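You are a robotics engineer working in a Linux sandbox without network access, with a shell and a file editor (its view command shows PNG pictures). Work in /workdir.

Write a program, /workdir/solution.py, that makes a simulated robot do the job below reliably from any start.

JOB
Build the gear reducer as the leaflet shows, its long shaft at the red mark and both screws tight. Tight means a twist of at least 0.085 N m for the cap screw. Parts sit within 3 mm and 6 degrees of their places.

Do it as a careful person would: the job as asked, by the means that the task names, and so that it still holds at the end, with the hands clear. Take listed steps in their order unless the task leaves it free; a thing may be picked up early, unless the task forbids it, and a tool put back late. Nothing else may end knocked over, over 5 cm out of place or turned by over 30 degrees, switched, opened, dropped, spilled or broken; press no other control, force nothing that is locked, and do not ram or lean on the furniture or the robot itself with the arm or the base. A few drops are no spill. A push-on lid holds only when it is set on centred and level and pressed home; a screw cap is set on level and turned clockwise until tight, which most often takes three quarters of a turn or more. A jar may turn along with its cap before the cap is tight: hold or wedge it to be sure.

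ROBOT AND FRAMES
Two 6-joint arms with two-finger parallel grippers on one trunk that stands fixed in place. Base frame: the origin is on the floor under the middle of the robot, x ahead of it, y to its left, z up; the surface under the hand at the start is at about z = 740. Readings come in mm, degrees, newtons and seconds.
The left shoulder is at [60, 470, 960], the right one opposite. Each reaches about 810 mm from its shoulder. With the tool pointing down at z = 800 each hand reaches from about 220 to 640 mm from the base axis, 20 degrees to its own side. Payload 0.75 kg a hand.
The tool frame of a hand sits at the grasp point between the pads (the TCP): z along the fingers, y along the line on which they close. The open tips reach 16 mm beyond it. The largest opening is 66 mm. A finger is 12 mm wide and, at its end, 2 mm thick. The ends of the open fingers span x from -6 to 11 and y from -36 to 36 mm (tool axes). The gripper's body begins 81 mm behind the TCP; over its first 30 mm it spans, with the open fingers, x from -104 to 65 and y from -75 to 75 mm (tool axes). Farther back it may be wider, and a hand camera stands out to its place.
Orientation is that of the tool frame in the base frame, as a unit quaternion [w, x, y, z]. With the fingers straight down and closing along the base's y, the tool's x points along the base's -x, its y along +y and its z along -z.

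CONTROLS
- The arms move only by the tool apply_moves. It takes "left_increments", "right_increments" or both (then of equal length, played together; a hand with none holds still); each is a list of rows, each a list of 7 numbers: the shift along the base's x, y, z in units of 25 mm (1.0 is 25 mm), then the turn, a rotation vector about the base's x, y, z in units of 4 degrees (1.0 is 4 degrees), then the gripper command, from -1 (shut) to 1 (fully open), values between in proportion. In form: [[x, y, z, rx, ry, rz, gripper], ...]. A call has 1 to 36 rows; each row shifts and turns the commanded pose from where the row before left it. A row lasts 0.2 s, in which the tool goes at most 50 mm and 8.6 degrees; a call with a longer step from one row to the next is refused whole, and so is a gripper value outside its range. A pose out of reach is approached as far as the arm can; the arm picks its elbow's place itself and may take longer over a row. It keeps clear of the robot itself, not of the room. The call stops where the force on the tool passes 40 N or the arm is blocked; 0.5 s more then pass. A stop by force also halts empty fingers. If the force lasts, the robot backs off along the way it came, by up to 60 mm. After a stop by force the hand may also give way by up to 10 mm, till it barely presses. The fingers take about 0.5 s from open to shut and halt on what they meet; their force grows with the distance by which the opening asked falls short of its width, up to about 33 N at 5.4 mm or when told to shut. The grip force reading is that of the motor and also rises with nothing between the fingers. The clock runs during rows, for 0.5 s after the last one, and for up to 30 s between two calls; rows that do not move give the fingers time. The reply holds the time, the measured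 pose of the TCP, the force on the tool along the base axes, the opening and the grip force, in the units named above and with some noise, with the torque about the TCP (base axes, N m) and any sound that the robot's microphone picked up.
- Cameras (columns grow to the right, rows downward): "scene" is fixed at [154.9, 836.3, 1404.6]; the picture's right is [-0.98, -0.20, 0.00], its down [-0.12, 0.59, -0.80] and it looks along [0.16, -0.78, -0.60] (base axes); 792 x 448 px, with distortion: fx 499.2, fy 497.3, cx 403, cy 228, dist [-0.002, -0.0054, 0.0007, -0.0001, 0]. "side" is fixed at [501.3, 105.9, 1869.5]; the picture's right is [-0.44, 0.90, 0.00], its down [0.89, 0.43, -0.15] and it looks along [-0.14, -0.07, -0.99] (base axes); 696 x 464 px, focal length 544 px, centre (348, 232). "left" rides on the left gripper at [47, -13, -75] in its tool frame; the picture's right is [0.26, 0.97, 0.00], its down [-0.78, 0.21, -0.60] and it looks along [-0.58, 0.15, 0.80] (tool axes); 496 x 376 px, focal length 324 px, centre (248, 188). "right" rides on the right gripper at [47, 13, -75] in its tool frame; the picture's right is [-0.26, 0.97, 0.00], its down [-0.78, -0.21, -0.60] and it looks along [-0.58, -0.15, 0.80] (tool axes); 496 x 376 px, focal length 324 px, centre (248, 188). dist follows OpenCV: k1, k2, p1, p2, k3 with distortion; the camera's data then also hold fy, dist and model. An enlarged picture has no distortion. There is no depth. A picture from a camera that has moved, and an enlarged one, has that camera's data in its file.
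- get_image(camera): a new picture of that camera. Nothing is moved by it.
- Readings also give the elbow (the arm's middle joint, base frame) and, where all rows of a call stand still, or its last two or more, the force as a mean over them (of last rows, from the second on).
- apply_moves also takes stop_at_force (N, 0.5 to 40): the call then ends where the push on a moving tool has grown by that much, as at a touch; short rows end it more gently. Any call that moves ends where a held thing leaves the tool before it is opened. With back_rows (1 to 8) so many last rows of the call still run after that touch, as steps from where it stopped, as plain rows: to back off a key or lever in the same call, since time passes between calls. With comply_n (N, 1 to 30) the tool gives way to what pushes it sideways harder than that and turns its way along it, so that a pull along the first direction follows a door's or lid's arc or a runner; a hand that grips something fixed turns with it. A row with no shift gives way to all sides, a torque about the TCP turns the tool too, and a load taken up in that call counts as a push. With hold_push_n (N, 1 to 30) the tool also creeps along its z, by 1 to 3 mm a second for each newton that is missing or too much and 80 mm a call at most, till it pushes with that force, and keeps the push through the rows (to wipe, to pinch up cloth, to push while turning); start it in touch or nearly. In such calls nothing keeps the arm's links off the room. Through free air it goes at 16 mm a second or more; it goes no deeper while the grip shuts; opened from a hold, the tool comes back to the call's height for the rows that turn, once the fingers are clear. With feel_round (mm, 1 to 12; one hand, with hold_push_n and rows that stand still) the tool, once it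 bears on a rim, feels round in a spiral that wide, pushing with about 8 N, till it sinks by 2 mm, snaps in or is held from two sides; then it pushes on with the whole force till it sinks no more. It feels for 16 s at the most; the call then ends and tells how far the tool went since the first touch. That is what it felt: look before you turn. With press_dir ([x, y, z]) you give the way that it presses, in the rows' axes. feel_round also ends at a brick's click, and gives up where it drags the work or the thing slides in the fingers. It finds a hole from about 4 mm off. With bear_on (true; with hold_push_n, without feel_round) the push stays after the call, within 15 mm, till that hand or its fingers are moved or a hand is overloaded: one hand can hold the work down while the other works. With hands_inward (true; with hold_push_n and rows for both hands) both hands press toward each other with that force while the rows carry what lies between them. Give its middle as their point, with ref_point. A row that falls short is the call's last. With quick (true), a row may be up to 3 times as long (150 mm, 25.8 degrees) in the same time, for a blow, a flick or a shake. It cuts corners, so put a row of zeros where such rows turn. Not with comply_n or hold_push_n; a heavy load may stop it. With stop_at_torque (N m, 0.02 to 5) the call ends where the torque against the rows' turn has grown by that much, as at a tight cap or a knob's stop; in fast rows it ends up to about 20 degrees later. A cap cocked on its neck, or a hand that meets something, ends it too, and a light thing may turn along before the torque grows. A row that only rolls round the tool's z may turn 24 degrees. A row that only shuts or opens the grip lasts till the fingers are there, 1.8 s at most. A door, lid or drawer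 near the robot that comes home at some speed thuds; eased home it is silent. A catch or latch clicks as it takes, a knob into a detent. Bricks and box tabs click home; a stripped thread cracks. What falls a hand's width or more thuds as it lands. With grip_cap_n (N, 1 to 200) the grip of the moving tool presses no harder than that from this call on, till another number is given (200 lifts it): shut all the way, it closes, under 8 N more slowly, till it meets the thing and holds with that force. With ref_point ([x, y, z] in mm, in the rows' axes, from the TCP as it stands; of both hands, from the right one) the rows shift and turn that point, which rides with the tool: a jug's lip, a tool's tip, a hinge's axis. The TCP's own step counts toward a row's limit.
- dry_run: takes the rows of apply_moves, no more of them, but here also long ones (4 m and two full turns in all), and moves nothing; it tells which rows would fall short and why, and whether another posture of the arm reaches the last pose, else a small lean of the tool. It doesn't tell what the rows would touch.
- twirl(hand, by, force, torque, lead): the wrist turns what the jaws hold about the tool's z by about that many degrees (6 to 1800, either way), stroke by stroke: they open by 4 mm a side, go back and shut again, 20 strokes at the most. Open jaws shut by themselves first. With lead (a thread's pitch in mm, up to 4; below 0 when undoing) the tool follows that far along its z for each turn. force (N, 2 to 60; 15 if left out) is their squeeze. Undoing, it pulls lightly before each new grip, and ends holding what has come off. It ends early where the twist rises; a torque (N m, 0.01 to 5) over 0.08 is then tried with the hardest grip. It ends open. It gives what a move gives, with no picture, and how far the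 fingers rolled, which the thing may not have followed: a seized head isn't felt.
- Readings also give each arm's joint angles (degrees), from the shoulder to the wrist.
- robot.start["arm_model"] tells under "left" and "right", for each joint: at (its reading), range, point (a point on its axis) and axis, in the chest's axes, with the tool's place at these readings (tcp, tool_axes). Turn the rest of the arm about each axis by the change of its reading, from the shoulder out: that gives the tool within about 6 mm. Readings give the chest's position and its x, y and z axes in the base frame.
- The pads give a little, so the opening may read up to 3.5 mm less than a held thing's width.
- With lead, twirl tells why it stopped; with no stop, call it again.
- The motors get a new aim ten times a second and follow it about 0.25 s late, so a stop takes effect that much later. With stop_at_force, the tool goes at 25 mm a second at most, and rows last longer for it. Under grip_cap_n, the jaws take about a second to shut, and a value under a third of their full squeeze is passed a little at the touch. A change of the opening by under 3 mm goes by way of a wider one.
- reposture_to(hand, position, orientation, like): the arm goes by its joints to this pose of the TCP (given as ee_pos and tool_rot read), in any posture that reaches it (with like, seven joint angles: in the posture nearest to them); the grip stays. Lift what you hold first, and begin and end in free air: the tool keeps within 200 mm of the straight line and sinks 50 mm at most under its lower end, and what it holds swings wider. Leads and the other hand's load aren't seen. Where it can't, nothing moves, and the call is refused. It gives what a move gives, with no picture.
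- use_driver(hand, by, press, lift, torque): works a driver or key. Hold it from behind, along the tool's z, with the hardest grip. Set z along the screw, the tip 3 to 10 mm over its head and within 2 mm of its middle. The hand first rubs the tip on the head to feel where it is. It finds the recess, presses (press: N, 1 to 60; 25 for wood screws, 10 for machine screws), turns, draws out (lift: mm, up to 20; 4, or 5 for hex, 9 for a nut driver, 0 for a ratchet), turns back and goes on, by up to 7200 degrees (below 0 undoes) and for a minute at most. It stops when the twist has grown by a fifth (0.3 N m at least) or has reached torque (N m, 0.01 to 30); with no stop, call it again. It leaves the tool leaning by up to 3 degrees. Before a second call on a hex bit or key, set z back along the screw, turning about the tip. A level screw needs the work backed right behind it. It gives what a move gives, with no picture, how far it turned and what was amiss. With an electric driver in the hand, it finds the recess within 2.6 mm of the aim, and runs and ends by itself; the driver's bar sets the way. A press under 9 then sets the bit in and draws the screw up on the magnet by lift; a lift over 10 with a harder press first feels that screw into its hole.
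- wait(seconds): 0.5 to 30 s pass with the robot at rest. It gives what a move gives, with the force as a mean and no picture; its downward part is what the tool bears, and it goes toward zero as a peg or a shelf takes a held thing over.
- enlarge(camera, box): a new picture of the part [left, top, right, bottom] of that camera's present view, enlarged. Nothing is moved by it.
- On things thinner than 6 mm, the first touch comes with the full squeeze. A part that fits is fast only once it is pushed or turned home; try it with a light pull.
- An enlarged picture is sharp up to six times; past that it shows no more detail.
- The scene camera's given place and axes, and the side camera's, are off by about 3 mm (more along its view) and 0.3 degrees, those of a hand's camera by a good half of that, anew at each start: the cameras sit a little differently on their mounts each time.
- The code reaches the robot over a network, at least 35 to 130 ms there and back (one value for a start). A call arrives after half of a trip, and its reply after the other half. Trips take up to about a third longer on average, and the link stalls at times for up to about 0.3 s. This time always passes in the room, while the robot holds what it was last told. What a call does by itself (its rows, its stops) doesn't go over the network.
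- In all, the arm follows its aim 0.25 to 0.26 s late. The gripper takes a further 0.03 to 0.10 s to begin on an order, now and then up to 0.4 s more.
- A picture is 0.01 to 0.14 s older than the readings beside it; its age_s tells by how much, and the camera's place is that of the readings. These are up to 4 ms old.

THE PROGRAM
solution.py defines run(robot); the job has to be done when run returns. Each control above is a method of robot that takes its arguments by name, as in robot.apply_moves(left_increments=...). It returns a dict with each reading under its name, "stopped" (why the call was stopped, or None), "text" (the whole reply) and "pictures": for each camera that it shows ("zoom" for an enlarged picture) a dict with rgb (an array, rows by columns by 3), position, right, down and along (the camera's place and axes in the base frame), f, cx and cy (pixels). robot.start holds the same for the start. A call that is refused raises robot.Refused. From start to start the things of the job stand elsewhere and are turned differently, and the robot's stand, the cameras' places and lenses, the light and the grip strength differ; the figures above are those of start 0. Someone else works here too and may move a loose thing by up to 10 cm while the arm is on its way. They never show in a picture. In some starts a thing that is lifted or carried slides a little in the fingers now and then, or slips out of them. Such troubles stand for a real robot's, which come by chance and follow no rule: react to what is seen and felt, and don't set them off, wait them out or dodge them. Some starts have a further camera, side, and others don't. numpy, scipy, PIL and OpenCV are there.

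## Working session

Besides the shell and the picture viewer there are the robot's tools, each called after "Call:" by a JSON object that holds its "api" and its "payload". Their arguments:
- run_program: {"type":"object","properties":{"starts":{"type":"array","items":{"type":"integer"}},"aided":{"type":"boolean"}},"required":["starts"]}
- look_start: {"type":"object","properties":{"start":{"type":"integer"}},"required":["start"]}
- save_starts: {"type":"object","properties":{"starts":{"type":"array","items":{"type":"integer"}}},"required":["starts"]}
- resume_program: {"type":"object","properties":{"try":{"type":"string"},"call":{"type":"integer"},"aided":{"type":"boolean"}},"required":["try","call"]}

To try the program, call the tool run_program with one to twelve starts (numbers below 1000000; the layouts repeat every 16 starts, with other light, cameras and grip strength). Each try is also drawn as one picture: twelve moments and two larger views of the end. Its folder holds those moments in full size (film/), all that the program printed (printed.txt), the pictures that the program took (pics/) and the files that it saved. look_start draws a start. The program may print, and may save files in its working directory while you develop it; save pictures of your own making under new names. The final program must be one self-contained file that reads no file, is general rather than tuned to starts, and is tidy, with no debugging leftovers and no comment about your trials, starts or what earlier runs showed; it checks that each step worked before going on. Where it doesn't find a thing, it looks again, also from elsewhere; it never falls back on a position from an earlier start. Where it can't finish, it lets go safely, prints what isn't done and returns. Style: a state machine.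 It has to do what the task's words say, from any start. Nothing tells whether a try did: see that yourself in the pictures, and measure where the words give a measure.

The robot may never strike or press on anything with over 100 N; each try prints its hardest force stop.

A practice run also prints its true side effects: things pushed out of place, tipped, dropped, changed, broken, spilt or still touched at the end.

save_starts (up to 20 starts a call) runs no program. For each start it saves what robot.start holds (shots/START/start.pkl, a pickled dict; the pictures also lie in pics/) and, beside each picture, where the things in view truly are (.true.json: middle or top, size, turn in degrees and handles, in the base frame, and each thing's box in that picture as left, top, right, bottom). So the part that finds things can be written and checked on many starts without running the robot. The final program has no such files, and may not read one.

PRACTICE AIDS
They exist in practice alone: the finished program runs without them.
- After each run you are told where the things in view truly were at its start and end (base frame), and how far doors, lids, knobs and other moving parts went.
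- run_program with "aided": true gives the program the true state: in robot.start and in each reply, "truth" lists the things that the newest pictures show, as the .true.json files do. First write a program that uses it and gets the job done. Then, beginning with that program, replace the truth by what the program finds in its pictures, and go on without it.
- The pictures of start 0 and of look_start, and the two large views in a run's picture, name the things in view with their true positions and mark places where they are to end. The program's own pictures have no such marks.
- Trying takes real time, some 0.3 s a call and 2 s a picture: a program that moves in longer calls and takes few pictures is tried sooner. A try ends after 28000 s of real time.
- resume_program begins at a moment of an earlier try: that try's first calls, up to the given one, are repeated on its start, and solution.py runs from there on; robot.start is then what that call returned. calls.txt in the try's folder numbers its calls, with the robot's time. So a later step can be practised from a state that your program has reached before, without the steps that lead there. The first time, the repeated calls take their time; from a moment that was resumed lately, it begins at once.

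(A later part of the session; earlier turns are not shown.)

```bash
cd /workdir; cat src/30_edges.py src/40_shapes.py
```

```text
# ---------------------------------------------------------------- fitting edge models to pictures
# An edge sample is a row of twelve numbers: point, tangent, outward direction, and the change of colour
# that is expected on going outward (zeros for any change).

ANY, LIGHTER, DARKER = np.zeros(3), np.full(3, 0.577), np.full(3, -0.577)
OFF_RED, OFF_GREEN = np.array([-0.82, 0.41, 0.41]), np.array([0.75, -0.65, -0.1])
OFF_BLUE, OFF_YELLOW = np.array([0.5, 0.3, -0.8]), np.array([-0.55, -0.25, 0.8])


def samples(points, tangents, outward, change):
    return np.hstack(np.broadcast_arrays(np.asarray(points, float), tangents, outward, change))


def segment(a, b, outward, change, count):
    a, b = np.asarray(a, float), np.asarray(b, float)
    share = (np.arange(count)[:, None] + 1) / (count + 1)
    return samples(a + (b - a) * share, (b - a) / norm(b - a), outward, change)


def circle(radius, z, change, count=32, x=0.0, y=0.0):
    out = np.c_[unit(np.arange(count) * 360 / count), np.zeros(count)]
    return samples(radius * out + [x, y, z], np.cross([0, 0, 1], out), out, change)


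def flanks(eye, radius, z0, z1, change, count=8, x=0.0, y=0.0):
    """The two straight outlines of a cylinder."""
    toward = eye[:2] - [x, y]
    heading = np.degrees(np.arctan2(toward[1], toward[0]))
    spread = np.degrees(np.arccos(min(radius / max(norm(toward), 1e-6), 1)))
    return np.vstack([segment([*(radius * out + [x, y]), z0], [*(radius * out + [x, y]), z1], [*out, 0], change, count)
                      for out in unit([heading - spread, heading + spread])])


def contour(eye, outline, z0, z1, change, step=5.0, hole=False):
    """The outline of an upright prism or hole: its foot where the wall faces the eye, elsewhere its top."""
    side = np.roll(outline, -1, axis=0) - outline
    length = norm(side, axis=1)
    counts = np.ceil(length / step).astype(int)
    index = np.repeat(np.arange(len(outline)), counts)
    share = (np.arange(len(index)) - np.repeat(np.cumsum(counts) - counts, counts) + 1) / (counts[index] + 1)
    points, along = outline[index] + side[index] * share[:, None], (side / length[:, None])[index]
    out = along[:, ::-1] * ([-1, 1] if hole else [1, -1])
    z = np.where(((eye[:2] - points) * out).sum(1) > 0, z0, z1)
    return samples(np.c_[points, z], np.c_[along, 0 * z], np.c_[out, 0 * z], change)


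def cylinder_outline(eye, radius, z0, z1, change, count=32):
    return contour(eye, polygon(radius / np.cos(np.pi / count), count), z0, z1, change, 99)


def far_arc(eye, radius, z, change, count):
    edges = circle(radius, z, change, 2 * count)
    return edges[((eye - edges[:, :3]) * edges[:, 6:9]).sum(1) < 0]


def moved(T, edges):
    return np.hstack([carry(T, edges[:, :3]), edges[:, 3:6] @ T[:3, :3].T, edges[:, 6:9] @ T[:3, :3].T, edges[:, 9:]])


def unhidden(points, eye, bodies, margin):
    """Which points are in plain view; bodies are pairs of a pose and a solid."""
    seen = np.ones(len(points), bool)
    for T, solid in bodies:
        back = inv(T)
        seen &= ~solid.hides(carry(back, points), carry(back, [eye])[0], margin)
    return seen


class View:
    """A picture with its camera's pose and the bodies that may stand in its way."""

    def __init__(self, picture, T, screens=()):
        self.T, self.screens = T, list(screens)
        self.rgb = picture["rgb"]
        self.focal, self.centre = picture["f"], np.array([picture["cx"], picture["cy"]]) - 0.5
        self.size = np.array(self.rgb.shape[1::-1])
        self.smooth = cv2.GaussianBlur(self.rgb.astype(np.float32), (0, 0), 0.7)

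    def project(self, points):
        """Pixels of points given in the camera's frame."""
        return points[..., :2] / np.maximum(points[..., 2:], 1e-3) * self.focal + self.centre

    def pixels(self, points):
        return self.project(carry(inv(self.T), points))

    def inside(self, pixels, border=3):
        return ((pixels > border) & (pixels < self.size - 1 - border)).all(-1)

    def rays(self, pixels):
        pixels = np.asarray(pixels, float)
        return np.concatenate([(pixels - self.centre) / self.focal, np.ones(pixels.shape[:-1] + (1,))], -1) @ self.T[:3, :3].T

    def on_level(self, pixels, z):
        rays = self.rays(pixels)
        return self.T[:3, 3] + rays * (z - self.T[2, 3]) / np.minimum(rays[..., 2:], -1e-6)

    def colours(self, pixels):
        pixels = pixels.astype(np.float32)
        return cv2.remap(self.smooth, pixels[..., 0], pixels[..., 1], cv2.INTER_LINEAR, borderMode=cv2.BORDER_REPLICATE)

    def normals(self, T, edges):
        """Pixels and outward pixel directions of the edges of a model whose pose in the camera's frame is T."""
        pixels = self.project(carry(T, edges[:, :3]))
        along, out = (self.project(carry(T, edges[:, :3] + 0.05 * edges[:, k:k + 3])) - pixels for k in (3, 6))
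        normal = along[..., ::-1] * [-1, 1] / (norm(along, axis=-1, keepdims=True) + 1e-12)
        return pixels, normal * np.where((normal * out).sum(-1, keepdims=True) < 0, -1, 1)

    def search(self, T, edges, reach):
        """Looks across each edge, up to reach pixels; returns the pixels found, the normals and the contrasts."""
        pixels, normal = self.normals(T, edges)
        offsets = np.arange(-np.ceil(reach) - 1.5, np.ceil(reach) + 1.6, 0.5)
        across = pixels[:, None] + normal[:, None] * offsets[:, None]
        along = (normal[:, ::-1] * [1, -1])[:, None]
        profile = sum(self.colours(across + along * k) for k in (-1, 0, 1)) / 3
        strength, offsets = contrast(profile[:, 3:] - profile[:, :-3], edges[:, None, 9:]), offsets[2:-1] - 0.25
        left, middle, right = strength[:, :-2], strength[:, 1:-1], strength[:, 2:]
        peaks = np.where((middle >= left) & (middle >= right), np.sqrt(np.maximum(middle, 0)), 0)
        best = np.arange(len(edges)), np.argmax(peaks * np.exp(-0.5 * (offsets[1:-1] / reach) ** 2), 1)
        fraction = 0.5 * (left - right)[best] / np.minimum((left - 2 * middle + right)[best], -1e-6)
        offset = offsets[1:-1][best[1]] + 0.5 * np.clip(fraction, -1, 1)
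        return pixels + normal * offset[:, None], normal, peaks[best] ** 2


def contrast(step, change):
    return np.where(change.any(-1), (step * change).sum(-1), norm(step, axis=-1) * 0.8)


class Match:
    """A model laid over a picture: its pose, the share of its edges that were found, and how sure the pose is."""

    def __init__(self, T, quality=0.0, count=0, information=None):
        self.pose, self.quality, self.count, self.information = T, quality, count, information


def visible_edges(view, model, T, others):
    eye = carry(inv(T), [view.T[:3, 3]])[0]
    edges = model.edges(eye)
    edges = edges[unhidden(edges[:, :3], eye, model.bodies(), -0.45)]
    points = carry(T, edges[:, :3])
    return edges[view.inside(view.pixels(points)) & unhidden(points, view.T[:3, 3], view.screens + others, 0.8)]


def slide(view, model, T, span, others):
    """Slides the model in its own level, by up to span, to where its edges meet most contrast; gives score and pose."""
    edges = visible_edges(view, model, T, others)
    if len(edges) < 10:
        return 0.0, T
    edges = edges[np.linspace(0, len(edges) - 1, min(len(edges), 150)).astype(int)]
    local = inv(view.T) @ T
    _, normal = view.normals(local, edges)
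    scale = view.focal / carry(local, edges[:, :3])[:, 2].mean()
    step = max(min(span / 8, model.grain), 1.2 / scale)
    line = np.arange(-np.ceil(span / step), np.ceil(span / step) + 1) * step
    shifts = np.stack(np.meshgrid(line, line, 0.0), -1).reshape(-1, 1, 3)
    pixels = view.project(carry(local, edges[:, :3] + shifts))
    across = normal * max(1.5, 0.7 * step * scale)
    found = contrast(view.colours(pixels + across) - view.colours(pixels - across), edges[:, 9:])
    scores = np.sqrt(np.clip(found, 0, 60)).mean(1) - 0.3 * (norm(shifts[:, 0], axis=1) / max(span, step)) ** 2
    return scores.max(), T @ pose(p=shifts[scores.argmax(), 0])


def refine(view, model, T, guess, spread, others, pivot):
    """Draws the model's edges onto those of the picture; spread says how far it may lie from the guess."""
    centre = shift(z=pivot)
    prior = np.diag(1 / np.where([1, 1, model.period, 1, 1, 1], spread, 0.01) ** 2)
    for stage, reach in enumerate((1.6, 1.6, 1.0, 0.6, 0.4, 0.4)):
        if stage in (0, 2):
            edges = visible_edges(view, model, T, others)
        if len(edges) < 10:
            return Match(T)
        scale = view.focal / carry(inv(view.T) @ T, edges[:, :3])[:, 2].mean()
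        reach = max(reach * model.grain * scale, 5 * reach)
        noise = np.hypot(0.45, 0.1 * scale)
        found, normal, strength = view.search(inv(view.T) @ T, edges, reach)
        for _ in range(4):
            local = inv(view.T) @ T
            points = carry(local, edges[:, :3])
            miss = ((found - view.project(points)) * normal).sum(1)
            pull = np.c_[normal, -(normal * points[:, :2]).sum(1) / points[:, 2]] * view.focal / points[:, 2:] @ local[:3, :3]
            slopes = np.c_[np.radians(np.cross(edges[:, :3] - centre[:3, 3], pull)), pull]
            weight = np.clip(strength / 12, 0, 1) / (1 + (miss / max(noise, reach / 3)) ** 2) / noise ** 2
            information = (slopes.T * weight) @ slopes * min(1, 40 / len(edges))
            step = np.linalg.solve(information + prior, (slopes.T * weight) @ miss * min(1, 40 / len(edges))
                                   - prior @ to_twist(inv(guess @ centre) @ T @ centre))
            T = T @ centre @ from_twist(step) @ inv(centre)
    good = (np.abs(miss) < 2 * noise) & (strength > 5)
    return Match(T, good.mean(), good.sum(), information)


def fit(view, model, guess, spread, span=0.0, turns=(0.0,), others=(), pivot=0.0):
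    """The best match of the model near the guess, tried at these turns about its axis."""
    others = list(others)
    starts = sorted((slide(view, model, guess @ spin(turn), span, others) + (turn,) for turn in turns), key=lambda s: -s[0])
    return max((refine(view, model, T, guess @ spin(turn), spread, others, pivot) for _, T, turn in starts[:2]),
               key=lambda match: match.quality)


# ---------------------------------------------------------------- the shapes of the things
# Each shape stands on its origin with z up.

class Shape:
    name = ""
    period = 0.0     # the turn after which it looks the same; 0 if it is round
    grain = 1.2      # about half the distance between its edges
    height = 0.0
    radius = 0.0     # of its footprint
    solids = ()
    width = 0.0      # between the fingers
    pinch = 0.0      # the height at which it is gripped

    def bodies(self):
        return [(np.eye(4), solid) for solid in self.solids]

    def turns(self):
        """The turns at which to try it when nothing is known of its turn."""
        step = np.degrees(1.5 * self.grain / self.radius)
        return np.linspace(0, self.period, int(self.period / step) + 1, endpoint=False)


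class Base(Shape):
    """The red mark lies at -x."""
    name, period, grain, height, radius = "base", 360.0, 2.5, 92.0, 144.0
    plate, seats, posts = 15.0, (-60.0, 0.0, 60.0), (-118.0, 118.0)
    solids = [block(-135, 135, -50, 50, 0, 15)] + [cylinder(8, 15, 92, x) for x in posts]

    def edges(self, eye):
        pockets = [contour(eye, rectangle(x - 24.7, x + 24.7, -29.75, 29.75), 15, 18, LIGHTER, 6, True) for x in self.seats]
        tops = [circle(r, 92, change, 12, x) for x in self.posts for r, change in ((2.7, LIGHTER), (7.85, DARKER))]
        return np.vstack(pockets + tops + [contour(eye, rectangle(-95.4, 95.4, -36.85, 36.85), 15, 18, LIGHTER, 6),
                                           contour(eye, rectangle(-131.1, -101.1, -46, -18), 15.2, 15.2, OFF_RED, 5)])


class Housing(Shape):
    period, radius, pinch = 180.0, 35.0, 12.5

    def __init__(self, colour, change, height, boss):
        self.name, self.change, self.height, self.boss = colour + " housing", change, height, boss
        self.width = 2 * boss
        self.solids = [prism(rounded(29, 24, 7.7), 0, 4.4), cylinder(boss, 4.4, height)]

    def edges(self, eye):
        return np.vstack([contour(eye, rounded(29, 24, 7.7), 0, 4.4, self.change, 3.5),
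                          circle(14.58, self.height, ANY), circle(self.boss - 0.82, self.height, ANY)])


class Bearing(Shape):
    name, grain, height, radius, width, pinch = "bearing", 0.8, 12.0, 13.0, 26.0, 8.5
    solids = [cylinder(13, 0, 12)]

    def edges(self, eye):
        return np.vstack([circle(10.85, 12, OFF_RED), circle(7.2, 12, -OFF_RED, 24), circle(12.65, 12, DARKER),
                          circle(5.6, 12, LIGHTER, 20)])


class Shaft(Shape):
    radius, width, pinch = 8.0, 12.0, 53.0

    def __init__(self, name, collar, height, change):
        self.name, self.collar, self.height, self.change = name + " shaft", collar, height, change
        self.solids = [cylinder(4.8, 0, 16), cylinder(8, 16, collar), cylinder(6.3, collar, 67), cylinder(4.8, 67, 80)]
        if height > 81:
            self.solids.append(cylinder(3.9, 80, height - 1))

    def edges(self, eye):
        edges = [cylinder_outline(eye, 8, 16, self.collar - 0.4, self.change, 20), flanks(eye, 4.8, 1, 16, self.change, 4),
                 flanks(eye, 6.45, self.collar, 66, self.change, 10), flanks(eye, 4.8, 67, 79, self.change, 5)]
        if self.collar > 20:
            edges.append(flanks(eye, 8, 16, self.collar, self.change, 6))
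        tip, top = (3.95, self.height - 1) if self.height > 81 else (4.8, 79.2)
        if self.height > 81:
            edges.append(flanks(eye, tip, 82, top, self.change, 5))
        return np.vstack(edges + [far_arc(eye, tip, top, self.change, 8), circle(2.9, self.height, ANY, 12)])


class Gear(Shape):
    grain, height, disc, hub, width, pinch = 0.9, 22.0, 10.0, 14.0, 28.0, 16.5

    def __init__(self, name, teeth, change):
        self.name, self.change, self.period, self.radius = name + " gear", change, 360 / teeth, teeth + 2.0
        tooth = [(-2.5, -2.0), (0, -1.4), (2, -0.55), (2, 0.55), (0, 1.4), (-2.5, 2.0)]
        self.outline = np.array([(teeth + out) * unit(k * self.period + np.degrees(side / teeth))
                                 for k in range(teeth) for out, side in tooth])
        self.solids = [cylinder(teeth + 2.3, 0, self.disc), cylinder(self.hub, self.disc, self.height)]

    def edges(self, eye):
        teeth = contour(eye, self.outline, self.disc, self.disc, ANY, 99)
        return np.vstack([teeth[np.isin(np.arange(len(teeth)) % 6, (1, 2, 3))], circle(self.hub - 0.6, self.height, ANY, 40)])


class Bar(Shape):
    name, period, grain, height, radius, width, pinch = "bridge bar", 180.0, 2.0, 10.0, 131.0, 28.0, 3.5
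    solids = [block(-130, 130, -14, 14, 0, 10)]

    def edges(self, eye):
        return np.vstack([contour(eye, rectangle(-130, 130, -14, 14), 10, 10, ANY, 6)]
                         + [circle(7, 10, OFF_YELLOW, 16, x) for x in Base.seats]
                         + [circle(3.3, 10, ANY, 10, x) for x in Base.posts])


class Screw(Shape):
    name, grain, radius, shank, height, width, pinch = "screw", 1.0, 5.0, 20.0, 26.0, 10.0, 22.5
    solids = [cylinder(3, 0, shank), cylinder(4.9, shank, height)]

    def edges(self, eye):
        return np.vstack([cylinder_outline(eye, 4.9, self.shank, self.height - 0.4, LIGHTER, 24),
                          flanks(eye, 4.9, self.shank, self.height - 0.4, LIGHTER, 3),
                          flanks(eye, 2.95, self.shank - 9, self.shank, LIGHTER, 4), circle(2.9, self.height, LIGHTER, 12)])


class Wheel(Shape):
    name, height, radius, width, pinch = "hand wheel", 22.0, 21.0, 42.0, 14.5
    solids = [cylinder(9, 0, 10), cylinder(21, 10, 22)]

    def edges(self, eye):
        return np.vstack([cylinder_outline(eye, 20.9, 10.5, 21.5, OFF_GREEN, 48), circle(20.3, 22, ANY, 24)])


class Fixture(Shape):
    """Something that only has to be kept clear of."""

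    def __init__(self, name, radius, solids):
        self.name, self.radius, self.solids = name, radius, solids


class Assembly(Base):
    """The base with the things that sit on it; their poses count from the base."""
    grain = 1.5

    def __init__(self):
        self.things = []

    def bodies(self):
        return super().bodies() + [body for thing in self.things for body in thing.bodies()]

    def edges(self, eye):
        return np.vstack([super().edges(eye)] + [moved(thing.pose, thing.shape.edges(carry(inv(thing.pose), [eye])[0]))
                                                 for thing in self.things])


class Thing:
    def __init__(self, shape, T):
        self.shape, self.pose = shape, T

    def bodies(self):
        return [(self.pose @ T, solid) for T, solid in self.shape.bodies()]


BASE, BEARING, BAR, SCREW, WHEEL = Base(), Bearing(), Bar(), Screw(), Wheel()
BLUE_HOUSING, GREEN_HOUSING = Housing("blue", OFF_BLUE, 22.75, 18.6), Housing("green", OFF_GREEN, 19.65, 20.5)
LONG_SHAFT, SHORT_SHAFT = Shaft("long", 19.0, 98.0, ANY), Shaft("short", 19.0, 81.0, LIGHTER)
STEPPED_SHAFT = Shaft("stepped", 41.0, 81.0, OFF_YELLOW)
SMALL_GEAR, LARGE_GEAR = Gear("small", 20, OFF_RED), Gear("large", 40, OFF_YELLOW)


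# ---------------------------------------------------------------- the hand, in the tool frame

PINCH = np.array([3.0, 0.0, 14.0])  # where the fingers, which lean inward, meet a thing
FINGER = np.array([  # z, x from, x to, and inner and outer face counted from the tip's inner face
    [16, -2, 8, 0, 1.5], [0, -8, 13, 1, 7], [-20, -15, 19, 3, 15], [-35, -21, 25, 4, 23], [-50, -26, 32, 5.5, 27],
    [-72, -18, 22, 6, 27]])
PALM = ((-18, 23, -75, 75, -104, -72), (43, 67, -25, 25, -93, -69), (-104, -35, -23, 23, -125, -81),
        (-36, 36, -24, 24, -200, -100))
FINGER_SOLIDS = [Solid([[x, side * y, z] for z, *row in FINGER for x in row[:2] for y in row[2:]]) for side in (-1, 1)]


def finger_bodies(tool, opening):
    return [(tool @ shift(y=side * opening / 2), solid) for side, solid in zip((-1, 1), FINGER_SOLIDS)]


def box_points(x0, x1, y0, y1, z0, z1, step):
    axes = [np.linspace(a, b, int(np.ceil((b - a) / step)) + 1) for a, b in ((x0, x1), (y0, y1), (z0, z1))]
    points = np.stack(np.meshgrid(*axes), -1).reshape(-1, 3)
    return points[((points == [x0, y0, z0]) | (points == [x1, y1, z1])).any(1)]


def hand_points(opening, tips=True):
    """Points spread over the hand's surface."""
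    points = [box_points(*box, 15) for box in PALM]
    points = [box[box[:, 2] >= box[:, 2].max() - 70] for box in points]
    for z in np.arange(16 if tips else 8, -72, -8):
        x0, x1, inner, outer = (np.interp(-z, -FINGER[:, 0], column) for column in FINGER.T[1:])
        ring = box_points(x0, x1, inner + opening / 2, outer + opening / 2, z, z, 12)
        points += [ring, ring * [1, -1, 1]]
    return np.vstack(points)
```

```bash
cd /workdir; cat src/50_bench.py src/60_plan.py dev/test_calib.py dev/test_skill.py
```

```text
# ---------------------------------------------------------------- what is known of the bench, and moving over it

DOWN = np.diag([-1.0, 1.0, -1.0])
TABLE = 740.0  # about; the calibration finds it
LOOSELY = (6, 6, 90, 60, 60, 40)  # how far a fit may turn (degrees) and shift (mm) from its guess
STANDING = (0.5, 0.5, 90, 20, 20, 1.0)
ERROR_SPREAD = np.array([1.5] * 3 + [2.5] * 3 + [0.2] * 3 + [1.5] * 3 + [0.5, 0.5, 0.1, 5, 5, 2])  # of Arm.errors


def hand_pose(point, heading, pitch, lean=0.0):
    """The tool with its pinch at the point, its camera looking toward heading and its fingers pitched that way."""
    R = rot(2, heading) @ rot(0, lean) @ rot(1, -np.asarray(pitch)) @ DOWN
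    return pose(R, point - R @ PINCH)


def grid(*axes):
    return [axis.ravel() for axis in np.meshgrid(*axes, indexing="ij")]


class Bench:
    def __init__(self, robot):
        self.robot = robot
        self.arms = [Arm(robot, "left"), Arm(robot, "right")]
        self.table = TABLE
        self.reducer = None
        self.things = []  # all that is known to stand on the table, the reducer included
        self.sightings = []

    def bodies(self, without=()):
        return [body for thing in self.things if thing not in without for body in thing.bodies()]

    def bearing_of(self, arm, point):
        return np.degrees(np.arctan2(point[1] - arm.shoulder[1], point[0] - arm.shoulder[0]))

    # ---- looking

    def look(self, arm, points=None):
        """A picture from the arm's camera, enlarged round the points if there are any."""
        if points is None:
            picture = self.robot.get_image(camera=arm.side)["pictures"][arm.side]
        else:
            whole = View(self.robot.start["pictures"][arm.side], arm.tool() @ arm.lens())
            pixels = np.clip(whole.pixels(points), 0, whole.size)
            half = whole.size * np.clip(((pixels.max(0) - pixels.min(0)) / whole.size).max(), 1 / 6, 1) / 2
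            middle = np.clip((pixels.max(0) + pixels.min(0)) / 2, half, whole.size - half)
            box = np.r_[middle - half, middle + half].round(1).tolist()
            picture = self.robot.enlarge(camera=arm.side, box=box)["pictures"]["zoom"]
        joints = arm.inverse(camera_pose(picture) @ inv(arm.mount))
        tool = arm.at(joints)
        view = View(picture, tool @ arm.lens(), finger_bodies(tool, arm.opening()))
        view.tool, view.joints = tool, joints
        return view

    def outline(self, thing, margin):
        corners = np.vstack([carry(T, solid.corners) for T, solid in thing.bodies()])
        return np.vstack([corners + step for step in np.c_[margin * unit([0, 90, 180, 270]), np.zeros(4)]])

    def note_sighting(self, arm, view, match, level=None):
        """Keeps a match for the calibration: of the base where it stood at first, or of anything at a known level."""
        slack = [0.12, 0.12, 0.12, 0.6, 0.6, 0.6] if level is None else [0.15, 0.15, 99, 999, 999, 0.6]
        covariance = inv(match.information + 1e-4 * np.eye(6)) + np.diag(slack) ** 2
        self.sightings.append((self.arms.index(arm), view.joints, inv(view.T) @ match.pose,
                               inv(np.linalg.cholesky(covariance)), np.nan if level is None else level))

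    def calibrate(self):
        """Finds the joints' zeros, the cameras' seats and the table's height from all sightings; gives the base's pose."""
        sides, joints, seen, weights, levels = (np.array(column) for column in zip(*self.sightings))
        fixed = np.isnan(levels)

        def places(x):
            found = np.zeros_like(seen)
            for k, arm in enumerate(self.arms):
                arm.errors, own = x[18 * k:18 * k + 18], sides == k
                found[own] = arm.at(joints[own]) @ arm.lens() @ seen[own]
            return found

        def misses(x):
            found = places(x)
            ought = upright(np.c_[found[:, :2, 3], x[38] + levels], yaw_of(found))
            ought[fixed] = upright(x[36:39], x[39])
            return np.r_[x[:36] / np.tile(ERROR_SPREAD, 2), (x[38] - TABLE) / 2,
                         (weights @ to_twist(inv(ought) @ found)[..., None]).ravel()]

        x = np.concatenate([arm.errors for arm in self.arms])
        first = places(x)[0]
        x = least_squares(misses, np.r_[x, first[:2, 3], self.table, yaw_of(first)], loss="soft_l1", f_scale=2.0).x
        places(x)
        self.table = x[38]
        if len(sides) >= 12: say("calibrated", len(sides), x[:18], x[18:36], x[36:], np.sqrt(np.mean(misses(x)[37:] ** 2)))  #dev
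        return upright(x[36:39], x[39])

    # ---- moving

    def clearance(self, tools, points, without=(), limit=40.0):
        """For each tool pose, how near the points (tool frame) come to the table or to a thing."""
        world = carry(tools, points)
        nearest = np.minimum(world[..., 2] - self.table, limit)
        for T, solid in self.bodies(without):
            corners = carry(T, solid.corners)
            near = ((world > corners.min(0) - limit) & (world < corners.max(0) + limit)).all(-1)
            nearest[near] = np.minimum(nearest[near], solid.depth(carry(inv(T), world[near])))
        return nearest.min(-1)

    def moving_points(self, arm):
        points = hand_points(max(arm.opening(), arm.grip))
        if arm.load:
            points = np.vstack([points] + [carry(arm.in_hand, solid.corners * [k, 1, 1])
                                           for solid in arm.load.shape.solids for k in np.linspace(0, 1, 8)])
        return points

    def travel(self, arm, goal):
        """Takes the tool to the goal, in an arch as high as it takes to pass over the things."""
        start, end = arm.joints(arm.tool()), arm.joints(goal)
        share = np.linspace(0, 1, 25)[:, None]
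        level = arm.at(start + (end - start) * share)
        points = self.moving_points(arm)
        ends = self.clearance(level[[0, -1]], points)
        along = np.r_[0, np.cumsum(norm(np.diff(level[:, :3, 3], axis=0), axis=1))]
        wanted = np.minimum(25, np.minimum(ends[0] - 1 + along / 3, ends[1] - 1 + (along[-1] - along) / 3))
        options = []
        for top in self.table + np.arange(0, 300, 25):
            tools = level.copy()
            tools[:, 2, 3] = np.maximum(tools[:, 2, 3], top)
            path = arm.joints(tools)
            path[:, 2] = np.maximum(path[:, 2], min(start[2], end[2], 24))
            spare = (self.clearance(arm.at(path), points) - wanted).min()
            options.append((min(spare, 0), -top, path))
            if spare >= 0:
                break
        path = max(options, key=lambda option: option[:2])[2]
        rise, fall = (np.linspace(a, b, 5) for a, b in ((start, path[0]), (path[-1], end)))
        stopped = arm.follow(np.vstack([rise[1:], path[1:], fall[1:]]), 25.0 if arm.load else 35.0)
        if stopped or max(o[0] for o in options) < -2: say("travel", arm.side, goal[:3, 3], max(o[:2] for o in options), stopped or "")  #dev
        if stopped:
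            raise Setback("the %s hand was stopped on its way" % arm.side)

    def park(self, arm):
        """Takes the arm out to its own side, high over the table."""
        goal = hand_pose(np.r_[arm.shoulder[0] + 300, arm.shoulder[1] * 1.1, self.table + 240], 0, 0)
        if norm(arm.tool()[:3, 3] - goal[:3, 3]) > 40:
            self.travel(arm, goal)

    def make_way_for(self, arm):
        for other in self.arms:
            if other is not arm:
                self.park(other)

    def viewpoints(self, arm, point, distances, pitches, turns, leans=(0,), room=30.0):
        """The tool poses, of those asked for, from which the camera sees the point over the fingers and the hand is free."""
        distance, pitch, turn, lean = grid(distances, pitches, turns, leans)
        tools = hand_pose(np.zeros(3), self.bearing_of(arm, point) + turn, pitch, lean)
        sight = arm.mount[:3, 3] + (arm.mount[:3, :3] @ [0, -0.25, 0.97]) * distance[:, None]
        tools[:, :3, 3] = point - (tools[:, :3, :3] @ sight[..., None])[..., 0]
        tools = tools[arm.ease(tools) > 5]
        return tools[self.clearance(tools, self.moving_points(arm), limit=room + 1) > room]


# ---------------------------------------------------------------- the leaflet's steps, and how to hold things for them

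class Step:
    """A shape's place on the base, and the height at which it first meets what it goes onto or into."""

    def __init__(self, shape, along, level, entry, yaw=0.0):
        self.shape, self.place, self.entry = shape, upright([along, 0, level], yaw), entry - level


def leaflet():
    first, middle, last = Base.seats
    housings = list(zip((BLUE_HOUSING, GREEN_HOUSING, BLUE_HOUSING), Base.seats))
    foot, lower, upper = 24.8, 43.8, 65.8
    short, long = foot + SHORT_SHAFT.height, foot + LONG_SHAFT.height
    return ([Step(shape, x, Base.plate, 18, 90) for shape, x in housings]
            + [Step(BEARING, x, 28.8, Base.plate + shape.height) for shape, x in housings]
            + [Step(shape, x, foot, 40.8) for shape, x in zip((LONG_SHAFT, SHORT_SHAFT, STEPPED_SHAFT), Base.seats)]
            + [Step(SMALL_GEAR, first, lower, long), Step(LARGE_GEAR, middle, lower, short),
               Step(SMALL_GEAR, middle, upper, short), Step(LARGE_GEAR, last, upper, short), Step(BAR, 0, Base.height, long)]
            + [Step(SCREW, x, 102 - SCREW.shank, 102) for x in Base.posts] + [Step(WHEEL, first, 105.8, long)])


PITCHES, HEADINGS = np.arange(0, 56, 5.0), np.arange(0, 360, 10.0)
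GAP, RELEASE_GAP = 8.0, 4.0  # between each open finger and the thing


def hand_on(shape, T, heading, pitch):
    """The tool on a thing at T; the heading counts from the thing's own turn."""
    return T @ hand_pose(np.array([0, 0, shape.pinch]), heading, pitch)


def grip_costs(bench, arm, shape, T, rise, points, without=()):
    """How awkward it is to have the hand on a thing at T, and up to rise above it, by pitch (rows) and heading."""
    pitch, heading = grid(PITCHES, HEADINGS)
    tools = hand_on(shape, T, heading, pitch)
    ease = np.minimum(arm.ease(tools), arm.ease(shift(z=rise) @ tools))
    usable = (ease > 0) & ((heading % 180 == 0) | (shape is not BAR))
    costs = np.full(len(tools), np.inf)
    if usable.any():
        room = bench.clearance(tools[usable], points, without, 12)
        askew = wrap(heading + yaw_of(T) - bench.bearing_of(arm, T[:3, 3]))[usable]
        costs[usable] = np.where(room < 1.5, np.inf, (pitch[usable] / 25) ** 2 + (askew / 80) ** 2
                                 + np.maximum(0, 2 - ease[usable] / 10) ** 2 + np.maximum(0, 3 - room / 3) ** 2 / 2)
    return costs.reshape(len(PITCHES), len(HEADINGS))


class Leg:
    """One arm takes a thing from one pose to another, at one pitch."""

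    def __init__(self, arm, shape, taking, putting, turns_freely):
        if turns_freely:
            total = taking[:, :, None] + putting[:, None, :]
        else:
            total = np.where((HEADINGS[:, None] - HEADINGS) % 180 == 0, taking[:, :, None] + putting[:, None, :], np.inf)
        row, take, put = np.unravel_index(total.argmin(), total.shape)
        self.arm, self.cost = arm, total.min()
        self.pitch, self.take, self.put = PITCHES[row], HEADINGS[take], HEADINGS[put]

def truth_things(robot,bench):
    names={'ball bearing':BEARING,'long shaft':LONG_SHAFT,'short shaft':SHORT_SHAFT,'stepped shaft':STEPPED_SHAFT,'small gear':SMALL_GEAR,'large gear':LARGE_GEAR,'bridge bar':BAR,'hand wheel':WHEEL}
    T=robot.start['truth'];T=T['things'] if isinstance(T,dict) else T
    for t in T:
        s=Assembly() if t['name']=='reducer base' else names.get(t['name']) or (BLUE_HOUSING if t['size'][2]>21 else GREEN_HOUSING)
        th=Thing(s,upright([*t['centre'][:2],t['foot_top_z'][0]],t['yaw']));bench.things.append(th)
        if t['name']=='reducer base': bench.reducer=th
def spread_out(arm,tools,count):
    q=arm.joints(tools)*[2,2,2,1,1,.6];chosen=[int(np.argmax(tools[:,2,3]))]
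    while len(chosen)<min(count,len(q)):
        chosen.append(int(np.argmax(np.min(norm(q[:,None]-q[chosen],axis=2),axis=1))))
    order=[chosen.pop(0)]
    while chosen:
        k=min(chosen,key=lambda k:norm(q[k]-q[order[-1]]));chosen.remove(k);order.append(k)
    return tools[order]
def calibrate_all(b,count=7):
    for arm in b.arms: b.park(arm)
    for arm in b.arms:
        b.make_way_for(arm)
        tools=b.viewpoints(arm,b.reducer.pose[:3,3]+[0,0,30],(250,320,400),(-10,5,20,35),(-40,-20,0,20,40),(-15,0,15),40)
        tools=tools[tools[:,2,3]>b.table+170]
        for k,T in enumerate(spread_out(arm,tools,count)):
            b.travel(arm,T)
            v=b.look(arm,b.outline(b.reducer,40 if k==0 else 10))
            m=fit(v,BASE,b.reducer.pose,LOOSELY,60 if k==0 else 20,(-6,-3,0,3,6) if k==0 else (0,))
            for _ in range(2): m=fit(v,BASE,m.pose,LOOSELY)
            pass
            if m.quality>.5: b.note_sighting(arm,v,m);b.reducer.pose=b.calibrate()

def hold(b,arm,thing,heading,pitch):
    s=thing.shape;b.make_way_for(arm);arm.grip=min(s.width+2*GAP,66)
    up=shift(z=s.height-s.pinch+25)
    b.travel(arm,up@hand_on(s,thing.pose,heading,pitch))
    v=b.look(arm,b.outline(thing,14));others=b.bodies([thing])
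    m=fit(v,s,thing.pose,STANDING,14,np.arange(-4,4.1,2) if s.period>100 else s.turns()-s.period/2,others)
    say('inspect',s.name,m.quality,m.count,to_twist(inv(thing.pose)@m.pose),show(s.name,v,(s,m.pose,others)))
    old=thing.pose;thing.pose=upright([*m.pose[:2,3],old[2,3]],yaw_of(m.pose))
    if s.period<100: heading+=yaw_of(old)-yaw_of(thing.pose)
    G=hand_on(s,thing.pose,heading,pitch)
    arm.settle(shift(z=s.height-s.pinch+8)@G,2.5);arm.line(G,10);e=to_twist(inv(G)@arm.tool());arm.settle(G,1.2);e2=to_twist(inv(G)@arm.tool())
    before=arm.tool();arm.set_grip(0)
    say('grasp',e[3:],e2,'open',arm.opening(),to_twist(inv(before)@arm.tool()))
    H=inv(arm.tool())@thing.pose;H[1,3]-=carry(H,[[0,0,s.pinch]])[0,1]
    arm.load,arm.in_hand=thing,H;b.things.remove(thing)
    r=arm.line(shift(z=12)@arm.tool(),4);r=r or arm.line(shift(z=22)@arm.tool(),10);say('lifted',arm.opening(),arm.force(),r)
def sight(b,arm,step):
    s=arm.load.shape;R=b.reducer;A=R.shape
    held=Thing(s,arm.tool()@arm.in_hand)
    v=b.look(arm,np.vstack([b.outline(held,25),b.outline(Thing(s,R.pose@step.place),25)]))
    m=fit(v,s,v.tool@arm.in_hand,(3,3,3,2,2,1.5),3,pivot=s.pinch)
    H=inv(v.tool)@m.pose;d=to_twist(inv(arm.in_hand)@H)
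    if m.quality>.4: arm.in_hand=H
    others=Thing(s,v.tool@arm.in_hand).bodies()
    n=fit(v,A,R.pose,(.3,.3,1,3,3,1),4,others=others)
    say('sight held',m.quality,m.count,d,'base',n.quality,n.count,to_twist(inv(R.pose)@n.pose),show('align',v,(s,m.pose,()),(A,n.pose,others)))
    if n.quality>.4: R.pose=n.pose
def put(b,arm,step,heading,pitch):
    s=step.shape;R=b.reducer
    want=hand_on(s,R.pose@step.place,heading,pitch)
    def goal():
        P=R.pose@step.place;turn=yaw_of(inv(P)@want@inv(arm.in_hand))
        return P@spin(180*np.round(turn/180) if s.period==180 else turn)@inv(arm.in_hand)
    b.travel(arm,shift(z=step.entry+20)@goal());sight(b,arm,step)
    G=goal()
    def where(): return to_twist(inv(G@arm.in_hand)@arm.tool()@arm.in_hand)
    arm.line(shift(z=step.entry+9)@G,8);e=where();arm.line(shift(z=step.entry+4)@G,4);e1=where();arm.settle(shift(z=step.entry+3)@G,.8)
    say('above',e[3:],e1[3:],where(),'entry',step.entry)
    z=step.entry
    while True:
        z=max(z-7,-3);r=arm.line(shift(z=z)@G,3,free=False);say('  down to',z,where(),arm.force(),r or '')
        if z<=-3 or where()[5]>z+5: break
    if where()[5]>1.5:
        arm.reply=b.robot.apply_moves(**{arm.side+'_increments':[[0]*6+[-1]]*3},hold_push_n=6,feel_round=3,press_dir=[0,0,-1]);arm.forget_command()
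        say('felt',where(),arm.reply['text'][:400])
    T=arm.tool()@arm.in_hand;arm.set_grip(s.width+2*RELEASE_GAP);arm.load=None
    r=arm.line(shift(z=8)@arm.tool(),4);arm.grip=min(66,s.width+2*GAP);arm.line(shift(z=step.entry+25)@G,10)
    t=Thing(s,R.pose@upright(step.place[:3,3],yaw_of(inv(R.pose)@T)));v=b.look(arm,b.outline(t,30));others=b.bodies()
    m=fit(v,s,t.pose,(3,3,5,3,3,5),3,others=others);n=fit(v,R.shape,R.pose,(.3,.3,1,3,3,1),2,others=t.bodies())
    say('check',m.quality,m.count,to_twist(inv(n.pose@step.place)@m.pose),n.quality,n.count,show('check',v,(s,m.pose,others),(R.shape,n.pose,t.bodies())))
    t.pose=inv(R.pose)@t.pose;R.shape.things.append(t)
def do(b,step):
    s=step.shape;best=[]
    for t in b.things:
        if t.shape is s:
            for arm in b.arms:
                leg=Leg(arm,s,grip_costs(b,arm,s,t.pose,40,hand_points(s.width+2*GAP),[t]),grip_costs(b,arm,s,b.reducer.pose@step.place,step.entry+20,hand_points(s.width+2*RELEASE_GAP,False)),s.period!=180)
                best.append((leg.cost,leg,t))
    c,leg,t=min(best,key=lambda x:x[0]);say('=====',s.name,leg.arm.side,c,leg.pitch,leg.take,leg.put,b.robot_t())
    hold(b,leg.arm,t,leg.take,leg.pitch);put(b,leg.arm,step,leg.put,leg.pitch)
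def setup(robot):
    b=Bench(robot);truth_things(robot,b);T0=b.reducer.pose.copy();calibrate_all(b,6)
    b.robot_t=lambda:max(a.reply['t'] for a in b.arms)
    for t in b.things:
        if t is not b.reducer: t.pose=b.reducer.pose@inv(T0)@t.pose
    return b
def run(robot):
    b=setup(robot)
    try:
        for step in leaflet()[:9]: do(b,step)
    finally: pickle.dump(dict(moves=MOVES),open('log.pkl','wb'))
```

```bash
cd /workdir; cat dev/lib.py dev/mk.sh dev/ov.py dev/mont.py; ls runs/013_start0 runs/013_start0/film; tail -30 runs/013_start0/calls.txt; tail -60 runs/013_start0/printed.txt
```

```text
import sys,pickle,glob,json,time; sys.path.insert(0,'/workdir/dev')
for f in sorted(glob.glob('/workdir/src/*.py')): exec(compile(open(f).read(),f,'exec'))
from mont import mont
np.set_printoptions(suppress=True,precision=2,linewidth=170)
def overlay(v,model,T,others=(),s=1.0,im=None,gamma=.8):
    if im is None: im=cv2.resize((255*(v.rgb/255)**gamma).astype(np.uint8),None,fx=s,fy=s,interpolation=cv2.INTER_CUBIC)
    E=visible_edges(v,model,T,list(others))
    if len(E)==0: return im
    L=inv(v.T)@T;scale=v.focal/carry(L,E[:,:3])[:,2].mean();noise=np.hypot(.45,.1*scale)
    f,n,c=v.search(L,E,max(2,.4*model.grain*scale));U=v.project(carry(L,E[:,:3]));good=(abs(((f-U)*n).sum(1))<2*noise)&(c>5)
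    for u,g in zip((U+.5)*s-.5,good): cv2.circle(im,tuple(np.round(u*8).astype(int)),9,(0,255,255) if g else (255,0,255),-1,cv2.LINE_AA,3)
    return im
def run_pics(folder):
    out=[]
    for f in sorted(glob.glob(f'/workdir/runs/{folder}/pics/*.png')):
        d=json.load(open(f[:-4]+'.json'));d['rgb']=cv2.imread(f)[:,:,::-1].copy();d['file']=f;out.append(d)
    return out
def shapefit(V,Ts,make,p,fixed=(),reaches=(3,2,2),tilt=10):
    keys=[k for k in p if k not in fixed];x=np.r_[[p[k] for k in keys],np.zeros(6*len(V))];p0=x[:len(keys)].copy();T00=list(Ts)
    for reach in reaches:
        M=[]
        for v,T in zip(V,Ts):
            eye=inv(T)[:3,3];E,bodies=make(p,eye);m,n,c=v.search(T,E,reach);W=v.T@T
            M.append((m,n,unhidden(E[:,:3],eye,bodies,-.45)&unhidden(carry(W,E[:,:3]),v.T[:3,3],v.screens,1)&(c>8)&v.inside(m),eye))
        def f(x):
            q={**p,**dict(zip(keys,x))};o=[(x[:len(keys)]-p0)*.3]
            for i,(v,T,(m,n,ok,eye)) in enumerate(zip(V,T00,M)):
                y=x[len(keys)+6*i:][:6];E=make(q,eye)[0]
                o+=[((v.project(carry(T@from_twist(y),E[ok,:3]))-m[ok])*n[ok]).sum(1),y/[tilt,tilt,10,10,10,10]]
            return np.concatenate(o)
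        from scipy.sparse import lil_matrix
        N=[M[i][2].sum()+6 for i in range(len(V))];S=lil_matrix((len(keys)+sum(N),len(x)));S[:,:len(keys)]=1;r0=len(keys)
        for i,n in enumerate(N): S[r0:r0+n,len(keys)+6*i:len(keys)+6*i+6]=1;r0+=n
        from scipy.optimize._numdiff import approx_derivative,group_columns
        g=group_columns(S)
        r=least_squares(f,x,lambda x:approx_derivative(f,x,method='2-point',sparsity=(S,g)).toarray(),loss='cauchy',f_scale=reach/5,max_nfev=6);x=r.x
        p={**p,**dict(zip(keys,x))};Ts=[T@from_twist(x[len(keys)+6*i:][:6]) for i,T in enumerate(T00)]
    print({k:round(float(x),2) for k,x in p.items()},'med',np.median(abs(r.fun)).round(2))
    return p,Ts
def scatter(X,Y,C,title,w=320,h=240,big=None):
    im=np.full((h,w,3),255,np.uint8);x0,x1,y0,y1=min(X),max(X)+1e-6,min(Y),max(Y)+1e-6
    px=lambda x,y:(int(30+(x-x0)/(x1-x0)*(w-40)),int(h-20-(y-y0)/(y1-y0)*(h-45)))
    st=[s for s in(.05,.1,.2,.5,1,2,5,10,20,50,100) if (y1-y0)/s<9][0]
    for y in np.arange(np.ceil(y0/st),y1/st)*st: cv2.line(im,px(x0,y),px(x1,y),(215,215,215));cv2.putText(im,'%g'%round(y,2),(0,px(x0,y)[1]+4),0,.33,(0,0,0))
    for k,(x,y,c) in enumerate(zip(X,Y,C)): cv2.circle(im,px(x,y),4 if big is not None and big[k] else 2,{1:(220,0,0),-1:(0,0,220),0:(130,130,130)}[int(c)],1 if big is not None and big[k] else -1)
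    cv2.putText(im,f'{title} x {x0:.2f}..{x1:.2f}',(30,14),0,.45,(0,0,0));return im
#!/bin/bash
# usage: dev/mk.sh test_file [max src number]   -> solution.py = src + test
cd /workdir; python3 - "$@" <<'P'
import sys,glob
parts=[open(f).read() for f in sorted(glob.glob('src/*.py'))]
if len(sys.argv)>1: parts+=[open(f).read() for f in sys.argv[1:]]
open('solution.py','w').write(''.join(parts))
P
python3 -m py_compile solution.py
import sys,cv2,glob;sys.path.insert(0,'/workdir/dev')
from mont import mont
run=glob.glob('/workdir/runs/'+sys.argv[1].replace(':','*_start'))[0];idx=list(eval(sys.argv[2]))
ims=[cv2.imread(f'{run}/o{i:03d}.jpg') for i in idx];ims=[i[:,:,::-1] for i in ims if i is not None]
mont(ims,int(sys.argv[3]) if len(sys.argv)>3 else 3,'/tmp/a.png',float(sys.argv[4]) if len(sys.argv)>4 else 1.0)
import sys,pickle,cv2,numpy as np
def mont(ims,cols,out='/tmp/a.png',s=1.0,labels=None):
    H=max(i.shape[0] for i in ims);W=max(i.shape[1] for i in ims)
    rows=(len(ims)+cols-1)//cols
    m=np.zeros((rows*H,cols*W,3),np.uint8)
    for k,i in enumerate(ims):
        i=i.copy()
        if labels: cv2.putText(i,str(labels[k]),(4,18),0,0.6,(0,255,255),2)
        m[k//cols*H:k//cols*H+i.shape[0],k%cols*W:k%cols*W+i.shape[1]]=i
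    if s!=1: m=cv2.resize(m,None,fx=s,fy=s,interpolation=cv2.INTER_AREA if s<1 else cv2.INTER_CUBIC)
    cv2.imwrite(out,m[:,:,::-1])
if __name__=='__main__':
    L=pickle.load(open(sys.argv[1],'rb')); idx=list(eval(sys.argv[2]))
    mont([L[i]['pic']['rgb'] for i in idx],int(sys.argv[3]),sys.argv[5] if len(sys.argv)>5 else '/tmp/a.png',float(sys.argv[4]),idx)
runs/013_start0:
calls.txt
film
film.png
log.pkl
o001.jpg
o002.jpg
o003.jpg
o004.jpg
o005.jpg
o006.jpg
o007.jpg
o008.jpg
o009.jpg
o010.jpg
o011.jpg
o012.jpg
o013.jpg
o014.jpg
o015.jpg
o016.jpg
o017.jpg
o018.jpg
o019.jpg
o020.jpg
o021.jpg
o022.jpg
o023.jpg
o024.jpg
o025.jpg
o026.jpg
o027.jpg
pics
printed.txt
solution.py

runs/013_start0/film:
00_0s.png
01_24s.png
02_54s.png
03_74s.png
04_100s.png
05_123s.png
06_164s.png
07_208s.png
08_252s.png
09_299s.png
10_379s.png
11_437s.png
184 386.2 s apply_moves
185 387.6 s apply_moves
186 389.4 s apply_moves
187 391.0 s apply_moves
188 392.6 s apply_moves
189 393.6 s apply_moves
190 396.2 s apply_moves
191 398.2 s apply_moves
192 398.3 s enlarge
193 403.1 s apply_moves
194 403.2 s enlarge
195 404.5 s apply_moves
196 406.5 s apply_moves
197 407.7 s apply_moves
198 410.1 s apply_moves
199 411.7 s apply_moves
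200 418.4 s apply_moves
201 418.5 s enlarge
202 420.1 s apply_moves
203 421.5 s apply_moves
204 422.5 s apply_moves
205 423.7 s apply_moves
206 424.7 s apply_moves
207 428.1 s apply_moves
208 429.7 s apply_moves
209 431.1 s apply_moves
210 432.3 s apply_moves
211 435.1 s apply_moves
212 436.9 s apply_moves
213 437.0 s enlarge
===== bearing left 0.59 0.0 120.0 40.0 244.3
inspect bearing 0.86 93 [ 0.07  0.05 -0.    1.34 -2.82  1.28] [o13]
grasp [ 1.07 -0.09  0.66] [-0.06 -0.32 -0.06 -0.66  0.4   0.04] open 24.6 [-0.03 -0.23  0.46 -1.41 -0.76 -0.64]
lifted 24.6 [-1.2  0.4 -2.2] None
sight held 0.68 70 [ 0.74  0.06  0.   -1.52  1.12  1.77] base 0.53 89 [-0.    0.2  -0.06 -0.45  0.15  0.07] [o14]
above [-0.16  0.16 14.98] [ 0.07 -0.74 10.27] [-0.33 -0.15  0.47  0.37 -0.61  8.43] entry 5.85
  down to -1.15 [ 0.1   0.1   0.03 -0.6   1.07  0.31] [ 1.3 -2.2  9.8] 
  down to -3 [ 0.16  0.19  0.02 -0.73  1.12  0.33] [-0.6  0.5 12.6] 
check 0.66 71 [ -0.1   -0.32 -79.5   -0.02  -0.19   0.52] 0.62 130 [o15]
===== bearing left 2.72 10.0 100.0 40.0 278.1
inspect bearing 0.59 64 [ 0.22  0.06 -0.   -0.73 -1.08  1.61] [o16]
grasp [ 1.22 -1.35 -0.02] [-0.13 -0.14 -0.07  0.12  0.06  0.83] open 25.1 [ 0.21 -0.06 -0.03 -0.66 -0.54 -0.49]
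lifted 25.1 [ 0.6  0.  -3. ] None
sight held 0.67 69 [ 0.22  0.35  0.   -0.98  0.39 -0.89] base 0.48 69 [ 0.23  0.06 -0.2   0.58  0.15 -0.35] [o17]
above [-1.55  2.42 21.84] [-0.47  0.2  13.12] [ 0.04 -0.01 -0.06 -0.18 -0.23 11.87] entry 8.95
  down to 1.95 [-0.03  0.07 -0.08 -0.37 -0.29  3.36] [-1.1  2.1  3.3] 
  down to -3 [ 0.29  0.03 -0.1  -0.52  1.04  2.92] [-3.5  5.5  8.5] 
felt [ 1.3   0.2  -0.05 -0.36 -1.18  3.38] t: 321.9
left_ee_pos: [398.8, 0.1, 791.5]
left_tool_rot: [0.049, 0.416, 0.907, -0.048]
left_wrist_force: [5.5, -5.3, 9.4]
left_mean force: [0.57, -1.22, 7.22]
left_moment: [0.16, 0.0, 0.05]
left_opening: 24.7
left_gripper_force: 32.9
left_joint angles: [53.5, 52.0, 0.0, 59.1, 2.5, 61.4, 3.0]
left_elbow: [220.2, 250.2, 1101.2]
right_ee_pos: [367.4, -515.6, 991.8]
right_tool_rot: [0.015, -0.001, 1.0
check 0.62 67 [  0.63  -0.13 -60.82  -0.42  -0.68   0.34] 0.6 116 [o18]
===== long shaft left 0.0 0.0 80.0 50.0 327.1
inspect long shaft 0.81 60 [ 0.24  0.15  0.   -2.13 -1.08 -1.24] [o19]
grasp [ 0.78  1.08 -0.41] [ 0.12  0.09 -0.11  0.06  0.32  0.49] open 11.2 [-0.11  0.02  0.34 -0.33 -1.21  0.29]
lifted 11.2 [-0.4 -0.1 -2.9] None
sight held 0.79 48 [ 1.89  0.16 -0.   -1.26  1.59  2.4 ] base 0.73 262 [ 0.35 -0.16  0.59  0.04  0.24  0.24] [o20]
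above [-1.59 -0.41 26.1 ] [-0.2  -0.18 20.22] [-0.12  0.09 -0.15  0.44 -0.76 18.23] entry 16.0
  down to 9.0 [ 0.14 -0.08  0.02 -0.92  0.57  8.75] [-1.   1.1  0.9] 
  down to 2.0 [ 0.14 -0.09  0.   -0.27  1.32  2.85] [ 1.3 -1.3  1.2] 
  down to -3 [ 0.27 -0.18 -0.01  0.07  1.5   1.06] [-1.3  1.4  8.7] 
check 0.73 54 [ -2.5    0.77 -30.79  -1.81  -3.7   -0.83] 0.52 138 [o21]
===== short shaft left 0.01 0.0 70.0 40.0 365.6
inspect short shaft 0.63 41 [-0.03  0.32  0.   -1.19 -0.4  -0.22] [o22]
grasp [ 1.31 -0.58  2.49] [-0.02 -0.05  0.26 -1.16  0.01  0.29] open 12.3 [-0.1  -0.45  0.   -1.4  -0.17 -1.2 ]
lifted 12.3 [-0.8  0.5 -3.9] None
sight held 0.72 41 [-0.19 -0.36 -0.   -0.35  1.79  0.18] base 0.6 192 [-0.26 -0.05 -0.1  -0.17 -0.5   0.18] [o23]
above [ 0.49  0.8  26.24] [-0.14 -0.62 19.2 ] [-0.04 -0.02  0.2  -0.14 -0.62 19.2 ] entry 16.0
  down to 9.0 [ 0.07 -0.01  0.15 -0.32 -0.07  8.81] [-0.3 -0.4  0.6] 
  down to 2.0 [ 0.18 -0.02  0.23  0.44  0.65  2.43] [ 1.7 -1.4  2.1] 
  down to -3 [ 0.17  0.09  0.21  0.37  0.81 -1.76] [-0.1 -2.3  6.1] 
check 0.79 45 [  0.64  -0.48 -29.53   2.23   2.2   -4.96] 0.51 152 [o24]
===== stepped shaft left 0.43 10.0 90.0 40.0 398.2
inspect stepped shaft 0.68 49 [ 0.29 -0.01 -0.   -2.06 -1.71 -0.02] [o25]
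grasp [-0.12  0.17  0.56] [-0.09 -0.05 -0.13 -0.12  0.17  0.56] open 11.0 [ 0.    0.    0.    0.13 -0.01  0.18]
lifted 11.0 [-1.1  0.2 -3.9] None
sight held 0.72 38 [ 0.17 -0.43  0.   -0.72 -0.03  0.59] base 0.65 126 [ 0.3  -0.05 -0.28 -0.53 -0.62  0.41] [o26]
above [-0.86  0.72 25.9 ] [-1.11 -0.14 19.17] [ 0.1   0.04  0.05  0.18  0.16 20.1 ] entry 16.0
  down to 9.0 [ 0.15 -0.07 -0.   -0.36  0.64  9.49] [-1.4  2.7  0.8] 
  down to 2.0 [ 0.25 -0.02 -0.03 -0.37  0.77  4.81] [ 0.7 -2.1  1.1] 
  down to -3 [ 0.3   0.12 -0.04 -0.37  0.66 -0.76] [ 0.1 -0.2  0.8] 
check 0.47 36 [  0.9    0.2  -50.27   0.36   1.32  -0.98] 0.5 76 [o27]
```

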